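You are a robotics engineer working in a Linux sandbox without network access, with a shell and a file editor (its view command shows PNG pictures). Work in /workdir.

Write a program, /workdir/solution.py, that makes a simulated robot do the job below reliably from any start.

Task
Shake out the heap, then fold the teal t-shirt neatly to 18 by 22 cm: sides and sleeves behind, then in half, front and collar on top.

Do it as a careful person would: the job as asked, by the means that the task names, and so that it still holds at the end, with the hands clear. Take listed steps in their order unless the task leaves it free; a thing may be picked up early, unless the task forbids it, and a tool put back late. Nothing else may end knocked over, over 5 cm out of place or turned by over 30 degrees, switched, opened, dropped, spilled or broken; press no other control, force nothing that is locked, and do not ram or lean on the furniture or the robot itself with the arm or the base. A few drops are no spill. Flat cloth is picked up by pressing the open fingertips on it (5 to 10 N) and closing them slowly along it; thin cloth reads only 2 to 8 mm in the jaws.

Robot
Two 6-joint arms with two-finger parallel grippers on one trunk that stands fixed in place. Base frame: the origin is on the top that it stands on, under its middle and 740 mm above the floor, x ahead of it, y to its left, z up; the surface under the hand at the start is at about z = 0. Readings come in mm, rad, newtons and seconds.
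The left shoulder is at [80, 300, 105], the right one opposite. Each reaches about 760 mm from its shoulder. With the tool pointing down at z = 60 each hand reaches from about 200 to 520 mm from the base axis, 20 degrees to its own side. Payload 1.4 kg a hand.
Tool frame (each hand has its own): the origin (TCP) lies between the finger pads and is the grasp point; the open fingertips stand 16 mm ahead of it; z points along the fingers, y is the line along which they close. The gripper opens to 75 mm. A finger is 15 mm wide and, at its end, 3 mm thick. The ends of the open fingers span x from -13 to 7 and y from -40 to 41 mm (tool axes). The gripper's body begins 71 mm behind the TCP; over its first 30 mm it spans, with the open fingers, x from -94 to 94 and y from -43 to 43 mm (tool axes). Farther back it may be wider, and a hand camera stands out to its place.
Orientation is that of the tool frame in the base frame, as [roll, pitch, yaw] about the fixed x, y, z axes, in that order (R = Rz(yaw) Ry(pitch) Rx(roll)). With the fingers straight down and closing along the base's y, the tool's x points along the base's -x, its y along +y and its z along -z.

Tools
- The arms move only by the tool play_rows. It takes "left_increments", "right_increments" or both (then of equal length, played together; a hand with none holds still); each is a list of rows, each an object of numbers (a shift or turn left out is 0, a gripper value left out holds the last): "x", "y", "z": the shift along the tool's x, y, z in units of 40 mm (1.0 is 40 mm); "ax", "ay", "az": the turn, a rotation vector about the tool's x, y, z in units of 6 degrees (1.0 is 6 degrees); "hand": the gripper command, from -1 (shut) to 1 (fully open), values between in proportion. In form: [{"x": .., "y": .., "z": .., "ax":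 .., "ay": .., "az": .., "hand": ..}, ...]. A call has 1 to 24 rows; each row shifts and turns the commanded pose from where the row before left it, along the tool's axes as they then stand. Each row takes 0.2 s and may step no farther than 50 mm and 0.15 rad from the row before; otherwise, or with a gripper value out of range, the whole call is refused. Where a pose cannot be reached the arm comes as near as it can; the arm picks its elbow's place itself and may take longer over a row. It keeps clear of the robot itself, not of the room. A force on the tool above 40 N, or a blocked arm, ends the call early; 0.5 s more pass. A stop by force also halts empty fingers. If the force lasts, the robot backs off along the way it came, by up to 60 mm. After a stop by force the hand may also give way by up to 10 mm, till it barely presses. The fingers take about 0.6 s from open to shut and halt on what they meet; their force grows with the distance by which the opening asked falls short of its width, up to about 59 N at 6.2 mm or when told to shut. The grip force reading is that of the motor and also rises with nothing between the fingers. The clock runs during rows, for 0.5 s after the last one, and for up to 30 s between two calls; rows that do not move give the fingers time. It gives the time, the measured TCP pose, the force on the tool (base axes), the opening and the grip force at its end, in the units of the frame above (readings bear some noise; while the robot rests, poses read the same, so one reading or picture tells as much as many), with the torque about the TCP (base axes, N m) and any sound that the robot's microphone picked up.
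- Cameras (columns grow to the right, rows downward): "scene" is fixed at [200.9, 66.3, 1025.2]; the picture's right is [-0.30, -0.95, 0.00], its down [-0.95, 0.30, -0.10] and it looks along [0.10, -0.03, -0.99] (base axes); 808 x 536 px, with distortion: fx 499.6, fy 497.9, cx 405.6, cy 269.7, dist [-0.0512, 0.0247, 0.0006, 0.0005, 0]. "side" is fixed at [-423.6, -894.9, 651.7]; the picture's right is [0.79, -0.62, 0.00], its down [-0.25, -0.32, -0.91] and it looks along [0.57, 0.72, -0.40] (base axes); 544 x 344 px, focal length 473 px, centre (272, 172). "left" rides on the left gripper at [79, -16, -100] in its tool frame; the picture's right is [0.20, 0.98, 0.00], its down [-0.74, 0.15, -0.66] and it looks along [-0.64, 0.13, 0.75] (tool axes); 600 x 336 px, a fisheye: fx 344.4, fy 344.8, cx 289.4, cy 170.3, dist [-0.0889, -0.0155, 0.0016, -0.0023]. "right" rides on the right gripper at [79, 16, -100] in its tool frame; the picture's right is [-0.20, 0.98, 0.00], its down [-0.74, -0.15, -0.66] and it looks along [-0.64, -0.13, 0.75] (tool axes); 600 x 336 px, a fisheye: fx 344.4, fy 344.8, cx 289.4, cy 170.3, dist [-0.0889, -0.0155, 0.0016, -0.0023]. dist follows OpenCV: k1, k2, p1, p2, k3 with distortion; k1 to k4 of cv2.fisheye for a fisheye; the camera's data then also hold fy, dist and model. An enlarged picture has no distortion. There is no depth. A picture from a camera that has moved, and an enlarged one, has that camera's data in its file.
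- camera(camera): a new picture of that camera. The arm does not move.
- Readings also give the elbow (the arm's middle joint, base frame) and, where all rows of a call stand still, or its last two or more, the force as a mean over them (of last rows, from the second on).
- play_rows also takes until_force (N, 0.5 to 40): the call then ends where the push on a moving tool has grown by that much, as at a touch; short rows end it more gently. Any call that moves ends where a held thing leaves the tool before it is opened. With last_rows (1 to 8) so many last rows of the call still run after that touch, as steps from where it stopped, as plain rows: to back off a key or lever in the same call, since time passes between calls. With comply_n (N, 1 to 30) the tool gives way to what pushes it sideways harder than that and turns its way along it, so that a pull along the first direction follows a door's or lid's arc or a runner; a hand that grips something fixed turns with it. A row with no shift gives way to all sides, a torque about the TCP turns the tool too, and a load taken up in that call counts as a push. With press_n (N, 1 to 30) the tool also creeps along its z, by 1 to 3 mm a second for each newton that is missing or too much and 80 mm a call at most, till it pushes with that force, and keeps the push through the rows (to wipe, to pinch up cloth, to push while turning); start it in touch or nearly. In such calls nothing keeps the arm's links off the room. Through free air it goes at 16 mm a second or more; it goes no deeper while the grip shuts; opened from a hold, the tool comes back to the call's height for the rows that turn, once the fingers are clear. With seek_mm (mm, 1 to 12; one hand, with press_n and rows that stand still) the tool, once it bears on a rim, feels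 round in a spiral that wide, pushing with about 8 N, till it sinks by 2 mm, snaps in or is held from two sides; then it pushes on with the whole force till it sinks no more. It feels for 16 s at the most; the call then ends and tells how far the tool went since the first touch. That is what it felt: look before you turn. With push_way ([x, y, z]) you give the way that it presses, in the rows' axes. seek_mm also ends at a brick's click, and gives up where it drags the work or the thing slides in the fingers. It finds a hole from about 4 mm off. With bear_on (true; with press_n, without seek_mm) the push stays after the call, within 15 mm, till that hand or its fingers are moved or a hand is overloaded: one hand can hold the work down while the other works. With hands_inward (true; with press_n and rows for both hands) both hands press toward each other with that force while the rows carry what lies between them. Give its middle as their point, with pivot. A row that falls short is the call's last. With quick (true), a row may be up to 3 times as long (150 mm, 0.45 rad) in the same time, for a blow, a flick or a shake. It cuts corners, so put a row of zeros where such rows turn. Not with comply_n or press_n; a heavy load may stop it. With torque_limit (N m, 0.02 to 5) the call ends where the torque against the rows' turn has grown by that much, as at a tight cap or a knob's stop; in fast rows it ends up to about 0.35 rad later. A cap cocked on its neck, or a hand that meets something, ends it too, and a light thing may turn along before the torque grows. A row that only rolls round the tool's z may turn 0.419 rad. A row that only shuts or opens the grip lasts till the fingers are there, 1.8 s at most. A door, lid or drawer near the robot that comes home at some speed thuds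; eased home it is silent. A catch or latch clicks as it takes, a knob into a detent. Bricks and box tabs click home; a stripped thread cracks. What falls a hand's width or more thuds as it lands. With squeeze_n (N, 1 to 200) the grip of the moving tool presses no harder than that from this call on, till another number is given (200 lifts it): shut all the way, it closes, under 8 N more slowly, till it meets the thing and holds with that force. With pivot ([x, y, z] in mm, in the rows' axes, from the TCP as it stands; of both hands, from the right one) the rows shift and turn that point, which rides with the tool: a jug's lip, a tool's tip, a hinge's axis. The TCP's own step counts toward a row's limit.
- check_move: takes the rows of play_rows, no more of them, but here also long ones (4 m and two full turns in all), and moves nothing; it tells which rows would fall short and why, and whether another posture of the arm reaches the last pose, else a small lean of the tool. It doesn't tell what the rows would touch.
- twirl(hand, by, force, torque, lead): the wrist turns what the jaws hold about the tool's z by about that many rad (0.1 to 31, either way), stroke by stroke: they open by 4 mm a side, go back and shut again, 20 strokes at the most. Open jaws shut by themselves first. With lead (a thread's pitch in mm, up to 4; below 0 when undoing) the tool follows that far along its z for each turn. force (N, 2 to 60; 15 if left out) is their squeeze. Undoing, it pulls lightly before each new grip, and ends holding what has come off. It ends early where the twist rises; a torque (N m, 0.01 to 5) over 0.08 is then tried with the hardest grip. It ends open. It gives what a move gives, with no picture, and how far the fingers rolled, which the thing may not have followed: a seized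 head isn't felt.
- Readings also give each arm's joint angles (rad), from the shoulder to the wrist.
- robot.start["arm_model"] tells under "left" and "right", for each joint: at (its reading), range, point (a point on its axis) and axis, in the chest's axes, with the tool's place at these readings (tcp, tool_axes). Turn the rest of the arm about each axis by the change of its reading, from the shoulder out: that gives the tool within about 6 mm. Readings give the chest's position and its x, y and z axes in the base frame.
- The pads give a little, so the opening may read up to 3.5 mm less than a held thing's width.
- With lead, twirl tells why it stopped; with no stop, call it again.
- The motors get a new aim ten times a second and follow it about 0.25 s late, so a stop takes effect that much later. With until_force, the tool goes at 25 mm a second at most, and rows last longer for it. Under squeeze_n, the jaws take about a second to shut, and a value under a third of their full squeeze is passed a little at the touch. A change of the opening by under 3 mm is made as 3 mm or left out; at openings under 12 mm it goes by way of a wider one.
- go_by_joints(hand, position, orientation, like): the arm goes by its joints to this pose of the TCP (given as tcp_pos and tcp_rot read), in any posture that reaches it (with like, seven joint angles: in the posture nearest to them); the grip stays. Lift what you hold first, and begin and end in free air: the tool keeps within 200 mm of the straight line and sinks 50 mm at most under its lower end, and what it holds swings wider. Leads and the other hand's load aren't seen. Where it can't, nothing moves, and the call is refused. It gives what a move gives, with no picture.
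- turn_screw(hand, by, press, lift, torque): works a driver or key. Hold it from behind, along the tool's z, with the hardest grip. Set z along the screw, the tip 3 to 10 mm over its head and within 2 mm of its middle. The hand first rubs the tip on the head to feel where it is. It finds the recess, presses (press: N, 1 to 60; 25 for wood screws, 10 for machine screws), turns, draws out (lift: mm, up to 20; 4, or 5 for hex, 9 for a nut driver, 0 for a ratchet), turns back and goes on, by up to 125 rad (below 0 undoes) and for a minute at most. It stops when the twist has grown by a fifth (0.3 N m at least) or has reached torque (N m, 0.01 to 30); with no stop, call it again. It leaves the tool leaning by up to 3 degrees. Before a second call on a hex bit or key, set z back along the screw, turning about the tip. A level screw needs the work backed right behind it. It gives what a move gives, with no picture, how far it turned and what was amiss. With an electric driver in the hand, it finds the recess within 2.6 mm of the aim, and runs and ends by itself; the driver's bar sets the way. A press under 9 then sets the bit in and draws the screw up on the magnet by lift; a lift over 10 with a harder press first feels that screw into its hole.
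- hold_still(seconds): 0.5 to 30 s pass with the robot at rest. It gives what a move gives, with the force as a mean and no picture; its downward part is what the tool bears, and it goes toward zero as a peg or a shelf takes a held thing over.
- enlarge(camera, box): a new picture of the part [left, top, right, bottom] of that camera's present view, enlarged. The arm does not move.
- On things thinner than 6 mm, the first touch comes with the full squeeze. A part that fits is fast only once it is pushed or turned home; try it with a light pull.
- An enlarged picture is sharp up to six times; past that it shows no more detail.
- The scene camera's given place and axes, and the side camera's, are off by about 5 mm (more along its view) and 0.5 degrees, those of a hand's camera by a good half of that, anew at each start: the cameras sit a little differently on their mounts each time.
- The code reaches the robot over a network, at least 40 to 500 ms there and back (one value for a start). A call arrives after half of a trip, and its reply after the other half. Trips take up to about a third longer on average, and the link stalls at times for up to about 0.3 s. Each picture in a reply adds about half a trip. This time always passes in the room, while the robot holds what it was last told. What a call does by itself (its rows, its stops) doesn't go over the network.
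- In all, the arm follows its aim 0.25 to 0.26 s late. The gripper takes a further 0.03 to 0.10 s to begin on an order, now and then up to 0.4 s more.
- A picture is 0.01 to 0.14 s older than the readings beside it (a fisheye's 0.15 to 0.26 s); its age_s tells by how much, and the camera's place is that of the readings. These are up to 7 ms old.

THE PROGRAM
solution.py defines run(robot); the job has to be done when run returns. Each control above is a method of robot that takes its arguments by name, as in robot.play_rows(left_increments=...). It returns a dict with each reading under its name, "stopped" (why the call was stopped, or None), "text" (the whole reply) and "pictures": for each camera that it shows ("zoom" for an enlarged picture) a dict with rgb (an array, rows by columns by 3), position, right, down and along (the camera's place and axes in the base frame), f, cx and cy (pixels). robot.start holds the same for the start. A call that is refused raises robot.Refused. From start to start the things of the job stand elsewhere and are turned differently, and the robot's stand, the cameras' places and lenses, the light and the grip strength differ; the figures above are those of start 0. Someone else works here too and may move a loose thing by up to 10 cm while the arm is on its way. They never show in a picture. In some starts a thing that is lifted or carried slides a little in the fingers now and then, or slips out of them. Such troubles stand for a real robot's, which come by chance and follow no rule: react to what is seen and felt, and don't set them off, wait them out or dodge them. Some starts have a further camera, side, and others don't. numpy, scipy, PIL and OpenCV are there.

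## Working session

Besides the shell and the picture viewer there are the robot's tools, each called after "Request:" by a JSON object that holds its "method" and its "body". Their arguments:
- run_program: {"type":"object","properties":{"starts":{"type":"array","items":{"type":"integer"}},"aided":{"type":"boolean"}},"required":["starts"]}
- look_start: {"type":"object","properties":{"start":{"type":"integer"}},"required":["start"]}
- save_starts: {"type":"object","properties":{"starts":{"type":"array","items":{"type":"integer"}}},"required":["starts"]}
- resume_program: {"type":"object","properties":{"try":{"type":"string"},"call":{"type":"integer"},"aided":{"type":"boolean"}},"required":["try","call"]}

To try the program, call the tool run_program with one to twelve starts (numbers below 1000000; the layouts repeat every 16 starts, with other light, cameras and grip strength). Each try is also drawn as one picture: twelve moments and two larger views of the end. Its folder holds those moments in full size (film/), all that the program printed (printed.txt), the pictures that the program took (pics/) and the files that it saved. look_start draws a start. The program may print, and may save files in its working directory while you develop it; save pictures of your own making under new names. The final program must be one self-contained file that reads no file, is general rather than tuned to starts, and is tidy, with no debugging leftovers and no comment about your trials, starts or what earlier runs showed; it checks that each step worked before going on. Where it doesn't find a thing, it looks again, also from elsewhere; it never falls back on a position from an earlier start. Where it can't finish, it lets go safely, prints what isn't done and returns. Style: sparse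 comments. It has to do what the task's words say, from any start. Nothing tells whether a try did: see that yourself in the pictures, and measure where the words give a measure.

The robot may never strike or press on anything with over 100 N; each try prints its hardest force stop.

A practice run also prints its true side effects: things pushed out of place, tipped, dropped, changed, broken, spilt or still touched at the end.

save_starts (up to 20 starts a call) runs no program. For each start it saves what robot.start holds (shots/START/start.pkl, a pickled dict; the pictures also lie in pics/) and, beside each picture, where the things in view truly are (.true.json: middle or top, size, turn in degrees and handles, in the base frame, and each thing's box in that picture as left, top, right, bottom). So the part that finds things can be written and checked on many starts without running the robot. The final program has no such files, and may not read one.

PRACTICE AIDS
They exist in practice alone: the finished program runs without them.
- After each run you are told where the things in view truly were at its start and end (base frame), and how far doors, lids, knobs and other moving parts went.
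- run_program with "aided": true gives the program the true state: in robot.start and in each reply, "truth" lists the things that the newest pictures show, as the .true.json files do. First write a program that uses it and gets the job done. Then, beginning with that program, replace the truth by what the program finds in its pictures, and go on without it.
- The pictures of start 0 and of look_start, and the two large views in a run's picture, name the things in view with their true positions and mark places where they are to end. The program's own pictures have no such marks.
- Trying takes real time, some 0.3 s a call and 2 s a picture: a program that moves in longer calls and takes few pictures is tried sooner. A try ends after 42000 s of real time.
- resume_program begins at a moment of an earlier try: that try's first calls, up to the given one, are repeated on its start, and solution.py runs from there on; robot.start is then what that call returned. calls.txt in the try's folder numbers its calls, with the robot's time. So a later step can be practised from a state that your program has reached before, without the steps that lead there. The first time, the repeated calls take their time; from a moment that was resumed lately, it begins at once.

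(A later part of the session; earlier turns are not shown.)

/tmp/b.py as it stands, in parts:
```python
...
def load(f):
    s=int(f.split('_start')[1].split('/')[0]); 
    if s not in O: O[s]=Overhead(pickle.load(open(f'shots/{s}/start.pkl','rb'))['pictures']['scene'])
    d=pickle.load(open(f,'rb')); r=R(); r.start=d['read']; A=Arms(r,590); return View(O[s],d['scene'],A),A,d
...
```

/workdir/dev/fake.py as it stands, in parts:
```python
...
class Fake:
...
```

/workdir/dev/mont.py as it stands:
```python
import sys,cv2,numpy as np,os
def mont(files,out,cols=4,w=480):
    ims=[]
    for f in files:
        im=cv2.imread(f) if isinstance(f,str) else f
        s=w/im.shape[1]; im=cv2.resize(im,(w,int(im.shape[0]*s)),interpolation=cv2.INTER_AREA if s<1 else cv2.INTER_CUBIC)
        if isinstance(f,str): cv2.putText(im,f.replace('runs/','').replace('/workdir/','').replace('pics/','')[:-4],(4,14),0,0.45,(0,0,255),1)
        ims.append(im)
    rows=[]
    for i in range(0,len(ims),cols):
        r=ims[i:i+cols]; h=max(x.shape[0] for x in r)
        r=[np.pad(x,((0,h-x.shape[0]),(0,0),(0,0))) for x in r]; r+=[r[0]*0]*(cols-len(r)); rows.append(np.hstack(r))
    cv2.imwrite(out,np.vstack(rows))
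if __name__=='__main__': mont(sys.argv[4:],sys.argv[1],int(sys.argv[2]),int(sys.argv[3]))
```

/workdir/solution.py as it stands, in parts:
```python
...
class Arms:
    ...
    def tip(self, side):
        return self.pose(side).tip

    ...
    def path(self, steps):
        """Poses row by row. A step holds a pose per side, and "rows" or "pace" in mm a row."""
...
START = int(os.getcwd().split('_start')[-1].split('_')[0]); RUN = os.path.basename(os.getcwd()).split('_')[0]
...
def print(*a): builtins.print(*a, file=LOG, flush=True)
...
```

```bash
cd /workdir; cat dev/fake.py; cat dev/fake2.py; ls runs/007_start0 runs/009_start1; cat runs/009_start1/log.txt | cut -c1-220
```

```text
"""kinematic stand-in: catches coding errors and unreachable rows before a slow run"""
import sys,os,pickle,runpy,numpy as np,tempfile,json
sys.path.insert(0,'/workdir/dev')
from lib0 import ik,Rot
class Fake:
    class Refused(Exception): pass
    def __init__(s,no):
        s.start=pickle.load(open(f'/workdir/shots/{no}/start.pkl','rb')); s.tr=json.load(open(f'/workdir/shots/{no}/pics/000_scene.true.json'))['things']; s.start['truth']=s.tr
        s.p={k:np.array(s.start[k+'_tcp_pos']) for k in('left','right')}; s.R={k:Rot.from_euler('xyz',s.start[k+'_tcp_rot']).as_matrix() for k in s.p}; s.t=0; s.g={k:75 for k in s.p}
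    def reply(s):
        r={'stopped':None,'text':'clock','clock':s.t,'pictures':{},'truth':s.tr}
        for k in s.p: r.update({k+'_tcp_pos':list(s.p[k]),k+'_tcp_rot':list(Rot.from_matrix(s.R[k]).as_euler('xyz')),k+'_force':[0,0,0],k+'_opening':s.g[k],k+'_finger_force':0})
        return r
    def play_rows(s,quick=False,**kw):
        for k in s.p:
            rows=kw.get(k+'_increments')
            if not rows: continue
            assert len(rows)<=24; n=len(rows)
            for row in rows:
                d=np.array([row.get(a,0) for a in 'xyz'])*40; w=np.radians(6)*np.array([row.get(a,0) for a in('ax','ay','az')])
                f=3 if quick else 1
                assert np.linalg.norm(d)<=50*f and np.linalg.norm(w)<=0.15*f,(d,w); assert abs(row.get('hand',0))<=1
                s.p[k]=s.p[k]+s.R[k]@d; s.R[k]=s.R[k]@Rot.from_rotvec(w).as_matrix()
                if 'hand' in row: s.g[k]=max(4,(row['hand']+1)*37.5)
                m,q,pt=ik(k,s.p[k],s.R[k])
                if m<0: print('   FAKE unreachable',k,np.round(s.p[k]),np.round(q,2),round(m,2))
        s.t+=0.2*n+0.7; return s.reply()
    def check_move(s,**kw):
        assert all(len(v)<=24 for v in kw.values() if isinstance(v,list)); return s.reply()
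    def hold_still(s,seconds): s.t+=seconds; return s.reply()
    def camera(s,camera): r=s.reply(); r['pictures'][camera]=s.start['pictures'][camera]; s.t+=.3; return r
    def enlarge(s,camera,box): r=s.reply(); r['pictures']['zoom']=s.start['pictures'][camera]; s.t+=.3; return r
if __name__=='__main__':
    for no in map(int,sys.argv[1:]):
        d=f'/tmp/fake/x_start{no}'; os.makedirs(d,exist_ok=True); os.chdir(d)
        runpy.run_path('/workdir/solution.py')['run'](Fake(no%16))
"""kinematic stand-in that feeds saved pictures in turn"""
import sys,os,pickle,runpy,numpy as np
sys.path.insert(0,'/workdir/dev')
from fake import Fake
class F(Fake):
    def camera(s,camera):
        f=sys._getframe(1); names=[]
        while f: names.append(f.f_code.co_name); f=f.f_back
        if 'pinch' not in names:
            s.i+=1
        d=pickle.load(open(s.files[min(s.i,len(s.files)-1)],'rb'))
        r=s.reply(); r['pictures'][camera]=d['scene']; s.t+=.3; return r
    def reply(s):
        r=Fake.reply(s); tip={k:s.p[k]+s.R[k]@[-3,0,16] for k in s.p}
        if max(s.g.values())<5:
            most=[205,195,128,205][min(3,max(0,[0,0,0,1,1,2,2,3][min(s.i+1,7)]))] if s.i<6 else 205
            for k,sg in (('left',1),('right',-1)): r[k+'_tcp_pos'][1]-=sg*max(0,(tip['left'][1]-tip['right'][1])/2-most)
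        for k in s.p: r[k+'_tcp_pos'][2]+=max(0,2-tip[k][2])
        return r
for no in map(int,sys.argv[1:]):
    d=f'/tmp/fake/x_start{no}'; os.makedirs(d,exist_ok=True); os.chdir(d)
    r=F(0); r.i=-1; import glob; r.files=sorted(glob.glob('/workdir/runs/007_start0/v*.pkl'))
    runpy.run_path('/workdir/solution.py')['run'](r); print(open('log.txt').read())
runs/007_start0:
calls.txt
film
film.png
log.txt
pics
printed.txt
solution.py
v01_heap.jpg
v01_heap.pkl
v02_drag0.jpg
v02_drag0.pkl
v03_lay0.jpg
v03_lay0.pkl
v04_lay1.jpg
v04_lay1.pkl
v05_open.jpg
v05_open.pkl
v06_laid.jpg
v06_laid.pkl
v07_flat.jpg
v07_flat.pkl

runs/009_start1:
calls.txt
film
film.png
log.txt
pics
printed.txt
solution.py
v01_take_hold.jpg
v01_take_hold.pkl
v02_take_tail.jpg
v02_take_tail.pkl
v03_spread.jpg
v03_spread.pkl
v04_spread.jpg
v04_spread.pkl
v05_take_hold.jpg
v05_take_hold.pkl
v06_lay_by_hem.jpg
v06_lay_by_hem.pkl
v07_fold_sleeves.jpg
v07_fold_sleeves.pkl
v08_fold_sleeves.jpg
v08_fold_sleeves.pkl
z07_fold_sleeves.jpg
z08_fold_sleeves.jpg
#1 [1.8|6] survey l [296 410 162] e[ 6  0 -3] F[2 1 2] o75.0 | r [ 297 -411  164] e[ 7 -1 -1] F[1 0 1] o75.0
#2    v01_take_hold area 28087 print 0 open 0.19 top 97.0 [[200, -353, 2], [222, -298, 1], [221, -237, 1], [264, -386, 1], [250, -312, 61]]
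    pinch right [ 235.04 -239.22] closing 138 (asked -42) fingers [ 0.  0. -1.]
#3 [5.0|19] pinch r [ 235 -237  104] e[-1  2  4] F[2 0 1] o50.0
#5 [7.3|74] pinch r [ 236 -236    0] e[1 3 5] F[2 1 8] o50.0
#6 [9.3|175] pinch r [ 234 -235    0] e[-1  4  5] F[1 0 4] o3.0
#7 [14.2|403] take_tail r [263 199 544] e[ 3 -1  4] F[ 0 -2 -2] o3.0
#8 [17.7|522] take_tail r [ 281 -308   97] e[1 2 2] F[-1  1  0] o2.9
#9    v02_take_tail area 49445 print 0 open 0.33 top 141.0 [[186, 104, 13], [332, -47, 11], [267, -307, 97], [229, 30, 1], [227, -216, 5]]
    pinch left [159.48  81.34] closing 50 (asked 50) fingers [ 0. -0. -1.]
#10 [21.3|632] pinch l [160  78   4] e[ 1 -4  9] F[1 0 9] o44.8
#11 [27.2|810] pinch l [158  75   4] e[-1 -6  9] F[-1 -1  9] o3.2
#12 [30.3|893] stretch l [248 208 465] e[ 3 -4 -5] F[ 1  0 -4] o3.2 | r [ 247 -206  469] e[ 2  5 -1] F[ 1 -1 -3] o2.9
#13 [31.8|928] stretch l [245 221 467] e[ 0 -7 -3] F[ 2  0 -4] o3.2 | r [ 246 -221  471] e[1 6 1] F[0 1 2] o2.9
#14 [33.0|955] stretch l [244 232 464] e[ -1 -11  -6] F[-1 -3  2] o3.2 | r [ 245 -234  470] e[0 9 0] F[-1  3  2] o2.9
#15 [37.4|1055] spread l [487 231  62] e[-3 -8  2] F[-4 -1 -2] o3.2 | r [ 486 -229   59] e[-4 10 -1] F[-2  1 -1] o2.9
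#16    v03_spread area 66485 print 0 open 0.43 top 99.0 [[490, 236, 47], [452, 62, 5], [471, -229, 57], [313, 63, 1], [398, -159, 2]]
#17 [39.9|1106] spread l [491 238 115] e[ 1 -2  5] F[-4  1 -2] o60.2
    pinch left [320.47  65.33] closing 50 (asked 50) fingers [ 0. -0. -1.]
#18 [42.5|1154] pinch l [321  62   3] e[ 0 -3  8] F[ 1 -1  7] o40.3
#19 [48.3|1261] pinch l [320  61   3] e[ 0 -4  8] F[0 0 6] o4.4
#20 [51.2|1321] stretch l [247 178 461] e[ 2  1 -9] F[ 0  0 -2] o4.4 | r [ 247 -175  468] e[ 2  2 -2] F[ 2 -1 -4] o2.9
#21 [52.2|1345] stretch l [248 188 465] e[ 3 -4 -5] F[ 0  0 -4] o4.4 | r [ 248 -189  469] e[ 3  4 -1] F[ 1  1 -4] o2.9
#22 [53.4|1371] stretch l [247 202 466] e[ 2 -7 -4] F[ 0 -3 -2] o4.4 | r [ 250 -201  470] e[5 7 0] F[ 1  4 -4] o2.9
#23 [54.7|1398] stretch l [244 209 468] e[ -1 -15  -2] F[ 0 -2 -2] o4.6 | r [ 251 -210  472] e[ 6 15  2] F[ 2  3 -1] o3.0
#24 [59.5|1506] spread l [487 206  60] e[ -3 -10   0] F[-4 -1 -2] o4.4 | r [ 489 -210   62] e[-1  7  2] F[-5  0 -2] o2.9
#25    v04_spread area 86174 print 0 open 0.54 top 105.0 [[297, 170, 2], [260, -130, 2], [475, -209, 60], [479, 207, 55], [430, -35, 59]]
#26 [62.8|1559] let_go l [291 406 167] e[ 1 -4  2] F[2 2 1] o74.5 | r [ 293 -410  164] e[ 3  0 -1] F[ 2 -1  2] o75.0
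#27    v05_take_hold area 81347 print 0 open 0.57 top 43.0 [[297, 170, 2], [260, -130, 2], [488, -224, 1], [471, 196, 1], [409, -39, 15]]
    pinch left [309.14 149.25] closing 40 (asked 220) fingers [ 0. -0. -1.]
    pinch right [ 275.49 -126.48] closing 130 (asked -50) fingers [ 0.  0. -1.]
#28 [65.8|1568] pinch l [304 153 102] e[-6  3  2] F[ 0  0 -1] o39.5 | r [ 274 -130  100] e[-1 -3  0] F[-2 -2 -1] o40.1
#30 [68.1|1586] pinch l [310 147   2] e[ 1 -2  7] F[1 0 7] o39.5 | r [ 278 -124    3] e[3 2 8] F[1 0 6] o39.9
#31 [74.0|1966] pinch l [309 146   2] e[ 0 -3  7] F[ 1 -1  4] o3.4 | r [ 278 -123    3] e[2 4 8] F[0 0 6] o2.5
#32 [76.8|2109] stretch l [243 136 470] e[-2 -5  0] F[ 2  0 -3] o3.4 | r [ 245 -136  466] e[ 0  4 -4] F[0 1 2] o2.5
#33 [78.0|2167] stretch l [243 145 471] e[ -2 -11   1] F[ 1 -3  2] o3.4 | r [ 246 -145  469] e[ 1 11 -1] F[ 0  3 -2] o2.5
#35 [85.5|2535] lay_by_hem l [531 140  25] e[ -4 -13   3] F[ 3 -3  1] o3.4 | r [ 535 -143   23] e[0 9 1] F[3 2 1] o2.5
#36    v06_lay_by_hem area 108512 print 0 open 0.72 top 47.0 [[502, 153, 17], [516, -136, 23], [229, -148, 20], [294, 185, 2], [184, 33, 3]]
laid 175.0 [531.01 139.58  24.63] 0
#37 [89.1|2645] let_go l [289 411 161] e[-1  1 -4] F[ 1 -1  0] o74.7 | r [ 290 -410  159] e[ 0  0 -6] F[ 0  0 -2] o75.0
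#38    v07_fold_sleeves area 111787 print 0 open 0.75 top 35.0 [[512, 154, 27], [510, -128, 27], [229, -148, 19], [294, 185, 2], [184, 33, 2]]
frame [179.89  20.66] [ 1.   -0.04] 294.7892180867867 6.789218086786718 390.2421694686521
    pinch left [307.19 182.62] closing 43 (asked 43) fingers [ 0. -0. -1.]
    pinch right [ 250.53 -158.09] closing 162 (asked 162) fingers [ 0.  0. -1.]
#40 [92.8|2657] pinch l [304 185 100] e[-3  2  0] F[-2  2 -2] o39.5 | r [ 244 -162   99] e[-6 -4 -1] F[-1 -2  0] o40.1
#42 [95.2|2686] pinch l [308 181   1] e[ 1 -2  6] F[0 0 7] o39.5 | r [ 252 -155    3] e[1 3 8] F[1 1 8] o39.9
#43 [97.5|2775] pinch l [306 180   2] e[-1 -3  7] F[-2  0  5] o3.2 | r [ 252 -156    3] e[2 2 8] F[-1  0  8] o4.4
#44 [98.6|2826] fold_sleeves l [296 197  21] e[ 1 -4 -4] F[ 2 -2  0] o3.2 | r [ 278 -170   24] e[-3 -2 -1] F[-3 -1 -1] o4.4
#45 [99.7|2869] fold_sleeves l [296 207  22] e[ 1 -4 -3] F[ 1 -1  1] o3.2 | r [ 282 -176   24] e[ 1  3 -1] F[1 2 0] o4.4
#46 [100.8|2903] fold_sleeves l [298 217  23] e[ 2 -4 -2] F[ 0 -1  0] o3.2 | r [ 282 -185   25] e[1 3 0] F[ 0  1 -1] o4.4
#47 [101.9|2942] fold_sleeves l [298 227  23] e[ 2 -5 -2] F[ 2 -1  0] o3.2 | r [ 282 -195   26] e[3 3 1] F[1 2 1] o4.4
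#48 [103.0|2981] fold_sleeves l [298 236  23] e[ 1 -6 -2] F[ 1 -2  0] o3.2 | r [ 283 -202   25] e[4 6 0] F[1 2 0] o4.4
#49 [104.0|3026] fold_sleeves l [298 242  23] e[ 1 -9 -2] F[ 1 -3  1] o3.2 | r [ 284 -207   26] e[ 5 11  1] F[1 4 1] o4.4
sleeves 224.52870815372694
#50    v08_fold_sleeves area 92441 print 0 open 0.66 top 52.0 [[472, 159, 28], [509, -122, 27], [284, -204, 25], [290, 251, 21], [240, -3, 5]]
#52 [106.3|3152] fold_sleeves l [298 236  16] e[ 2 -5  4] F[0 0 0] o3.2 | r [ 284 -200   16] e[5 8 4] F[0 0 1] o4.4
   ! ['left hand out of reach, approached as far as the arm can: row 8 (row 8: the arm would meet the other arm; short by 29.0 mm and 0.0 rad)']
#53 [108.8|3257] fold_sleeves l [287  13  76] e[0 0 0] F[-1  2 -2] o3.2
Traceback (most recent call last):
  File "solution.py", line 836, in run
    try: experiment(Job(Spy(robot)))
         ~~~~~~~~~~^^^^^^^^^^^^^^^^^
  File "solution.py", line 854, in experiment
    frame = job.fold_sleeves()
  File "solution.py", line 691, in fold_sleeves
    arms.move(*self.arc(side, frame, u, half, FOLDED_WIDTH - half + 10, 0.72 * reach, 20), holding=[side])
    ~~~~~~~~~^^^^^^^^^^^^^^^^^^^^^^^^^^^^^^^^^^^^^^^^^^^^^^^^^^^^^^^^^^^^^^^^^^^^^^^^^^^^^^^^^^^^^^^^^^^^^
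  File "solution.py", line 791, in move
    try: _move(self, *steps, **kw)
         ~~~~~^^^^^^^^^^^^^^^^^^^^
  File "solution.py", line 240, in move
    raise Setback(f"the {side} hand fell short")
<run_path>.Setback: the left hand fell short
```

```bash
cd /workdir; nproc; free -g; sed -n 20,34p runs/009_start1/calls.txt | cut -c1-200; sed -n 20,34p runs/009_start4/calls.txt | cut -c1-200
```

```text
2
               total        used        free      shared  buff/cache   available
Mem:               3           0           3           0           0           3
Swap:              0           0           0
20 51.2 s play_rows
21 52.2 s play_rows
22 53.4 s play_rows
23 54.7 s play_rows
24 59.5 s play_rows
25 59.8 s camera
26 62.8 s play_rows
27 63.2 s camera
28 65.8 s play_rows
29 66.2 s camera
30 68.1 s play_rows
31 74.0 s play_rows
32 76.8 s play_rows
33 78.0 s play_rows
34 84.4 s play_rows
20 37.3 s play_rows
21 38.3 s play_rows
22 39.1 s play_rows
23 39.9 s play_rows
24 44.1 s play_rows
25 44.2 s camera
26 47.5 s play_rows
27 47.6 s camera
28 49.8 s play_rows
29 50.0 s camera
30 51.5 s play_rows
31 57.1 s play_rows
32 59.4 s play_rows
33 60.3 s play_rows
34 64.7 s play_rows
```

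```bash
cd /workdir; python3 dev/mont.py /tmp/m.png 4 420 runs/009_start1/v0*.jpg; cat > dev/fake3.py <<'EOF'
"""kinematic stand-in that feeds given saved pictures in turn: fake3.py START pkl..."""
import sys,os,pickle,runpy,numpy as np
sys.path.insert(0,'/workdir/dev')
from fake import Fake
class F(Fake):
    def camera(s,camera):
        f=sys._getframe(1); names=[]
        while f: names.append(f.f_code.co_name); f=f.f_back
        if 'pinch' not in names: s.i+=1
        d=pickle.load(open(s.files[min(s.i,len(s.files)-1)],'rb'))
        r=s.reply(); r['pictures'][camera]=d['scene']; s.t+=.3; return r
    def reply(s):
        r=Fake.reply(s); tip={k:s.p[k]+s.R[k]@[-3,0,16] for k in s.p}
        for k in s.p: r[k+'_tcp_pos'][2]+=max(0,2-tip[k][2])
        return r
no=int(sys.argv[1]); files=[os.path.abspath(f) for f in sys.argv[2:]]
d=f'/tmp/fake/x_start{no}'; os.makedirs(d,exist_ok=True); os.chdir(d)
r=F(no%16); r.i=-1; r.files=files
runpy.run_path('/workdir/solution.py')['run'](r); print(open('log.txt').read())
EOF
python3 dev/fake3.py 1 runs/009_start1/v05*.pkl runs/009_start1/v06*.pkl runs/009_start1/v06*.pkl runs/009_start1/v07*.pkl 2>&1 | cut -c1-170 | tail -70
```

```text
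#1 [1.5|0] survey l [290 410 165] e[0 0 0] F[0 0 0] o75.0 f0 | r [ 290 -410  165] e[0 0 0] F[0 0 0] o75.0 f0
#2    v01_take_hold area 81347 print 0 open 0.19 top 97.0 [[200, -353, 2], [222, -298, 1], [221, -237, 1], [264, -386, 1], [250, -312, 61]]
    pinch left [310.43 147.72] closing 40 (asked 220) fingers [ 0. -0. -1.]
    pinch right [ 277.02 -125.19] closing 130 (asked -50) fingers [ 0.  0. -1.]
#3 [3.7|1] pinch l [310 148 100] e[0 0 0] F[0 0 0] o40.0 f0 | r [ 277 -125  100] e[0 0 0] F[0 0 0] o40.0 f0
#5 [5.5|1] pinch l [310 148   2] e[0 0 9] F[0 0 0] o40.0 f0 | r [ 277 -125    2] e[0 0 9] F[0 0 0] o40.0 f0
#6 [6.4|1] pinch l [310 148   2] e[0 0 9] F[0 0 0] o4 f0 | r [ 277 -125    2] e[0 0 9] F[0 0 0] o4 f0
#7 [9.9|1] lay_by_hem l [200 140 490] e[0 0 0] F[0 0 0] o4 f0 | r [ 200 -140  490] e[0 0 0] F[0 0 0] o4 f0
#8 [13.0|1] lay_by_hem l [300 140 240] e[0 0 0] F[0 0 0] o4 f0 | r [ 300 -140  240] e[0 0 0] F[0 0 0] o4 f0
#9    v02_lay_by_hem area 108512 print 0 open 0.19 top 97.0 [[200, -353, 2], [222, -298, 1], [221, -237, 1], [264, -386, 1], [250, -312, 61]]
touched 175.0
#11 [15.9|1] lay_by_hem l [520 140  20] e[0 0 0] F[0 0 0] o4 f0 | r [ 520 -140   20] e[0 0 0] F[0 0 0] o4 f0
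#12    v03_lay_by_hem area 108512 print 0 open 0.19 top 97.0 [[200, -353, 2], [222, -298, 1], [221, -237, 1], [264, -386, 1], [250, -312, 61]]
laid 175.0 [520.   140.47  20.  ] 0
#14 [19.8|1] lay_by_hem l [290 410 165] e[0 0 0] F[0 0 0] o75.0 f0 | r [ 290 -410  165] e[0 0 0] F[0 0 0] o75.0 f0
#15    v04_fold_sleeves area 111787 print 0 open 0.19 top 97.0 [[200, -353, 2], [222, -298, 1], [221, -237, 1], [264, -386, 1], [250, -312, 61]]
frame [179.89  20.66] [ 1.   -0.04] 294.7892180867867 6.789218086786718 390.2421694686521
    pinch left [309.9  179.67] closing 43 (asked 43) fingers [ 0. -0. -1.]
    pinch right [ 251.76 -154.29] closing 162 (asked 162) fingers [ 0.  0. -1.]
#17 [22.7|1] pinch l [310 180 100] e[0 0 0] F[0 0 0] o40.0 f0 | r [ 252 -154  100] e[0 0 0] F[0 0 0] o40.0 f0
#19 [24.5|1] pinch l [310 180   2] e[0 0 9] F[0 0 0] o40.0 f0 | r [ 252 -154    2] e[0 0 9] F[0 0 0] o40.0 f0
#20 [25.4|1] pinch l [310 180   2] e[0 0 9] F[0 0 0] o4 f0 | r [ 252 -154    2] e[0 0 9] F[0 0 0] o4 f0
#21 [27.1|1] fold_sleeves l [303 232  10] e[0 0 0] F[0 0 0] o4 f0 | r [ 287 -200   10] e[0 0 0] F[0 0 0] o4 f0
#22 [30.0|1] let_go r [ 290 -410  165] e[0 0 0] F[0 0 0] o75.0 f0
#23    v05_fold_sleeves area 111787 print 0 open 0.19 top 97.0 [[200, -353, 2], [222, -298, 1], [221, -237, 1], [264, -386, 1], [250, -312, 61]]
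#25 [32.9|1] turn_sleeve l [294 -10  20] e[0 0 0] F[0 0 0] o4 f0
#26 [35.6|1] let_go l [290 410 165] e[0 0 0] F[0 0 0] o75.0 f0
#27    v06_fold_sleeves area 111787 print 0 open 0.19 top 97.0 [[200, -353, 2], [222, -298, 1], [221, -237, 1], [264, -386, 1], [250, -312, 61]]
    pinch right [ 251.76 -154.29] closing 162 (asked 162) fingers [ 0.  0. -1.]
#29 [39.3|1] pinch r [ 252 -154    2] e[0 0 9] F[0 0 0] o40.0 f0
#30 [40.2|1] pinch r [ 252 -154    2] e[0 0 9] F[0 0 0] o4 f0
#31 [41.9|1] turn_sleeve r [258   0  20] e[0 0 0] F[0 0 0] o4 f0
#32 [44.8|1] let_go r [ 290 -410  165] e[0 0 0] F[0 0 0] o75.0 f0
#33    v07_fold_flap area 111787 print 0 open 0.19 top 97.0 [[200, -353, 2], [222, -298, 1], [221, -237, 1], [264, -386, 1], [250, -312, 61]]
flap left 335.2421694686521 146.2867568783538
    pinch left [519.7  135.19] closing 88 (asked 88) fingers [ 0.47 -0.02 -0.88]
#35 [47.3|1] pinch l [520 135 100] e[0 0 0] F[0 0 0] o30.0 f0
#37 [49.1|1] pinch l [520 135   2] e[0 0 9] F[0 0 0] o30.0 f0
#38 [50.0|1] pinch l [520 135   2] e[0 0 9] F[0 0 0] o4 f0
#39 [51.7|1] fold_flap l [518  78  16] e[0 0 0] F[0 0 0] o4 f0
#40    v08_fold_flap area 111787 print 0 open 0.19 top 97.0 [[200, -353, 2], [222, -298, 1], [221, -237, 1], [264, -386, 1], [250, -312, 61]]
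#42 [54.0|1] fold_flap l [515  23  12] e[0 0 0] F[0 0 0] o24.0 f0
#43 [56.5|1] fold_flap l [290 410 165] e[0 0 0] F[0 0 0] o75.0 f0
#44    v09_fold_flap area 111787 print 0 open 0.19 top 97.0 [[200, -353, 2], [222, -298, 1], [221, -237, 1], [264, -386, 1], [250, -312, 61]]
flap right 335.2421694686521 143.26266347556734
    pinch right [ 510.2  -116.18] closing 88 (asked 88) fingers [ 0.36 -0.01 -0.93]
#46 [59.0|1] pinch r [ 510 -116  100] e[0 0 0] F[0 0 0] o30.0 f0
#48 [60.8|1] pinch r [ 510 -116    2] e[0 0 9] F[0 0 0] o30.0 f0
#49 [61.7|1] pinch r [ 510 -116    2] e[0 0 9] F[0 0 0] o4 f0
#50 [63.4|1] fold_flap r [512 -65  16] e[0 0 0] F[0 0 0] o4 f0
#51    v10_fold_flap area 111787 print 0 open 0.19 top 97.0 [[200, -353, 2], [222, -298, 1], [221, -237, 1], [264, -386, 1], [250, -312, 61]]
#53 [65.7|1] fold_flap r [514 -10  12] e[0 0 0] F[0 0 0] o24.0 f0
#54 [68.2|1] fold_flap r [ 290 -410  165] e[0 0 0] F[0 0 0] o75.0 f0
#55    v11_fold_in_half area 111787 print 0 open 0.19 top 97.0 [[200, -353, 2], [222, -298, 1], [221, -237, 1], [264, -386, 1], [250, -312, 61]]
strip [178.56  -1.68] [1.   0.05] 296.60548590590366 34.39451409409634 393.66306915319086
    pinch left [201.13  65.58] closing 3 (asked 3) fingers [ 0.02 -0.47 -0.88]
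    pinch right [207.93 -66.25] closing -177 (asked 3) fingers [-0.02  0.47 -0.88]
#57 [71.3|1] pinch l [201  66 100] e[0 0 0] F[0 0 0] o36.0 f0 | r [208 -66 100] e[0 0 0] F[0 0 0] o36.0 f0
#59 [73.1|1] pinch l [201  66   2] e[0 0 9] F[0 0 0] o36.0 f0 | r [208 -66   2] e[0 0 9] F[0 0 0] o36.0 f0
#60 [74.0|1] pinch l [201  66   2] e[0 0 9] F[0 0 0] o4 f0 | r [208 -66   2] e[0 0 9] F[0 0 0] o4 f0
#61    v12_fold_in_half area 111787 print 0 open 0.19 top 97.0 [[200, -353, 2], [222, -298, 1], [221, -237, 1], [264, -386, 1], [250, -312, 61]]
half 393.66306915319086 349.66306915319086
#63 [77.9|1] fold_in_half l [524  82  28] e[0 0 0] F[0 0 0] o4 f0 | r [531 -50  28] e[0 0 0] F[0 0 0] o4 f0
#64    v13_fold_in_half area 111787 print 0 open 0.19 top 97.0 [[200, -353, 2], [222, -298, 1], [221, -237, 1], [264, -386, 1], [250, -312, 61]]
#66 [79.4|1] fold_in_half l [524  82  28] e[0 0 0] F[0 0 0] o30.0 f0 | r [531 -50  28] e[0 0 0] F[0 0 0] o30.0 f0
#67 [80.7|1] fold_in_half l [559  84  26] e[0 0 0] F[0 0 0] o30.0 f0 | r [566 -48  26] e[0 0 0] F[0 0 0] o30.0 f0
#68 [83.8|1] survey l [290 410 165] e[0 0 0] F[0 0 0] o75.0 f0 | r [ 290 -410  165] e[0 0 0] F[0 0 0] o75.0 f0
#69    v14_fold_in_half area 111787 print 0 open 0.19 top 97.0 [[200, -353, 2], [222, -298, 1], [221, -237, 1], [264, -386, 1], [250, -312, 61]]
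folded ((373.65863037109375, 7.794342041015625), (373.95684814453125, 396.3447265625), 88.55587005615234) 111787 0
```

View /tmp/m.png

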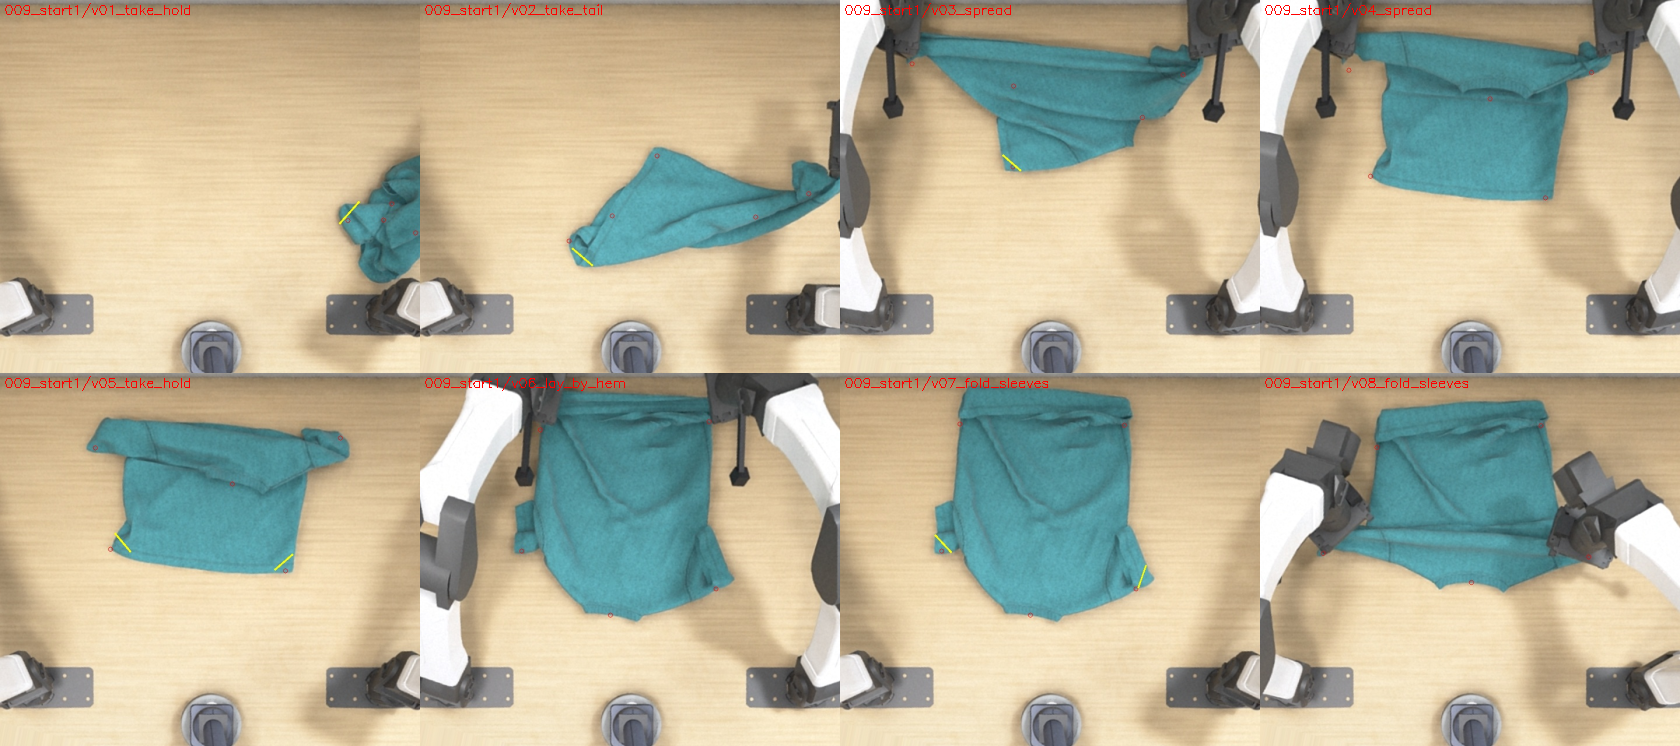

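Request:
{"method": "resume_program", "body": {"try": "009_start1", "call": 27, "aided": true}}

```text
start 1: the program ran to its end; ended at 198 s after 61 calls; force stops 0; side effects: tee is still touched; picture: runs/010_start1/film.png
truly, at the start (base frame, mm): teal t-shirt middle [230.0, -332.0, 32.0], its own corners (two of the hem, then the upper outer ends) [[200.0, -353.0, 2.0], [222.0, -298.0, 1.0], [221.0, -237.0, 1.0], [264.0, -386.0, 1.0]], the middle of its top edge [250.0, -312.0, 61.0], 19% lying open; black diamond middle [260.0, -667.0, 17.0], turned -106.0 degrees
truly, at the end (base frame, mm): teal t-shirt middle [449.0, 27.0, 28.0], its own corners (two of the hem, then the upper outer ends) [[350.0, -32.0, 4.0], [438.0, -214.0, 67.0], [383.0, -56.0, 1.0], [472.0, 211.0, 59.0]], the middle of its top edge [412.0, 151.0, 5.0], 31% lying open
```

Request:
{"method": "resume_program", "body": {"try": "009_start4", "call": 27, "aided": true}}

```text
start 4: the program ran to its end; ended at 129 s after 59 calls; force stops 0; side effects: none; picture: runs/011_start4/film.png
truly, at the start (base frame, mm): teal t-shirt middle [280.0, -130.0, 32.0], its own corners (two of the hem, then the upper outer ends) [[256.0, -158.0, 2.0], [264.0, -99.0, 1.0], [247.0, -41.0, 1.0], [327.0, -174.0, 1.0]], the middle of its top edge [294.0, -106.0, 61.0], 19% lying open; black diamond middle [260.0, -567.0, 17.0], turned -106.0 degrees; beige diamond middle [185.0, -567.0, 8.0], turned -68.0 degrees; gold diamond middle [260.0, -652.0, 13.0], turned -64.0 degrees; beige diamond middle [110.0, -567.0, 8.0], turned -94.0 degrees; black diamond middle [185.0, -652.0, 17.0], turned -111.0 degrees
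truly, at the end (base frame, mm): teal t-shirt middle [514.0, 20.0, 24.0], its own corners (two of the hem, then the upper outer ends) [[567.0, 79.0, 2.0], [512.0, -75.0, 24.0], [564.0, 9.0, 1.0], [550.0, 29.0, 14.0]], the middle of its top edge [519.0, 22.0, 53.0], 20% lying open; black diamond middle [260.0, -567.0, 17.0], turned -106.0 degrees; beige diamond middle [185.0, -567.0, 8.0], turned -68.0 degrees; beige diamond middle [110.0, -567.0, 8.0], turned -94.0 degrees; gold diamond middle [260.0, -652.0, 13.0], turned -64.0 degrees; black diamond middle [185.0, -652.0, 17.0], turned -111.0 degrees; beige diamond middle [110.0, -652.0, 8.0], turned -70.0 degrees
```

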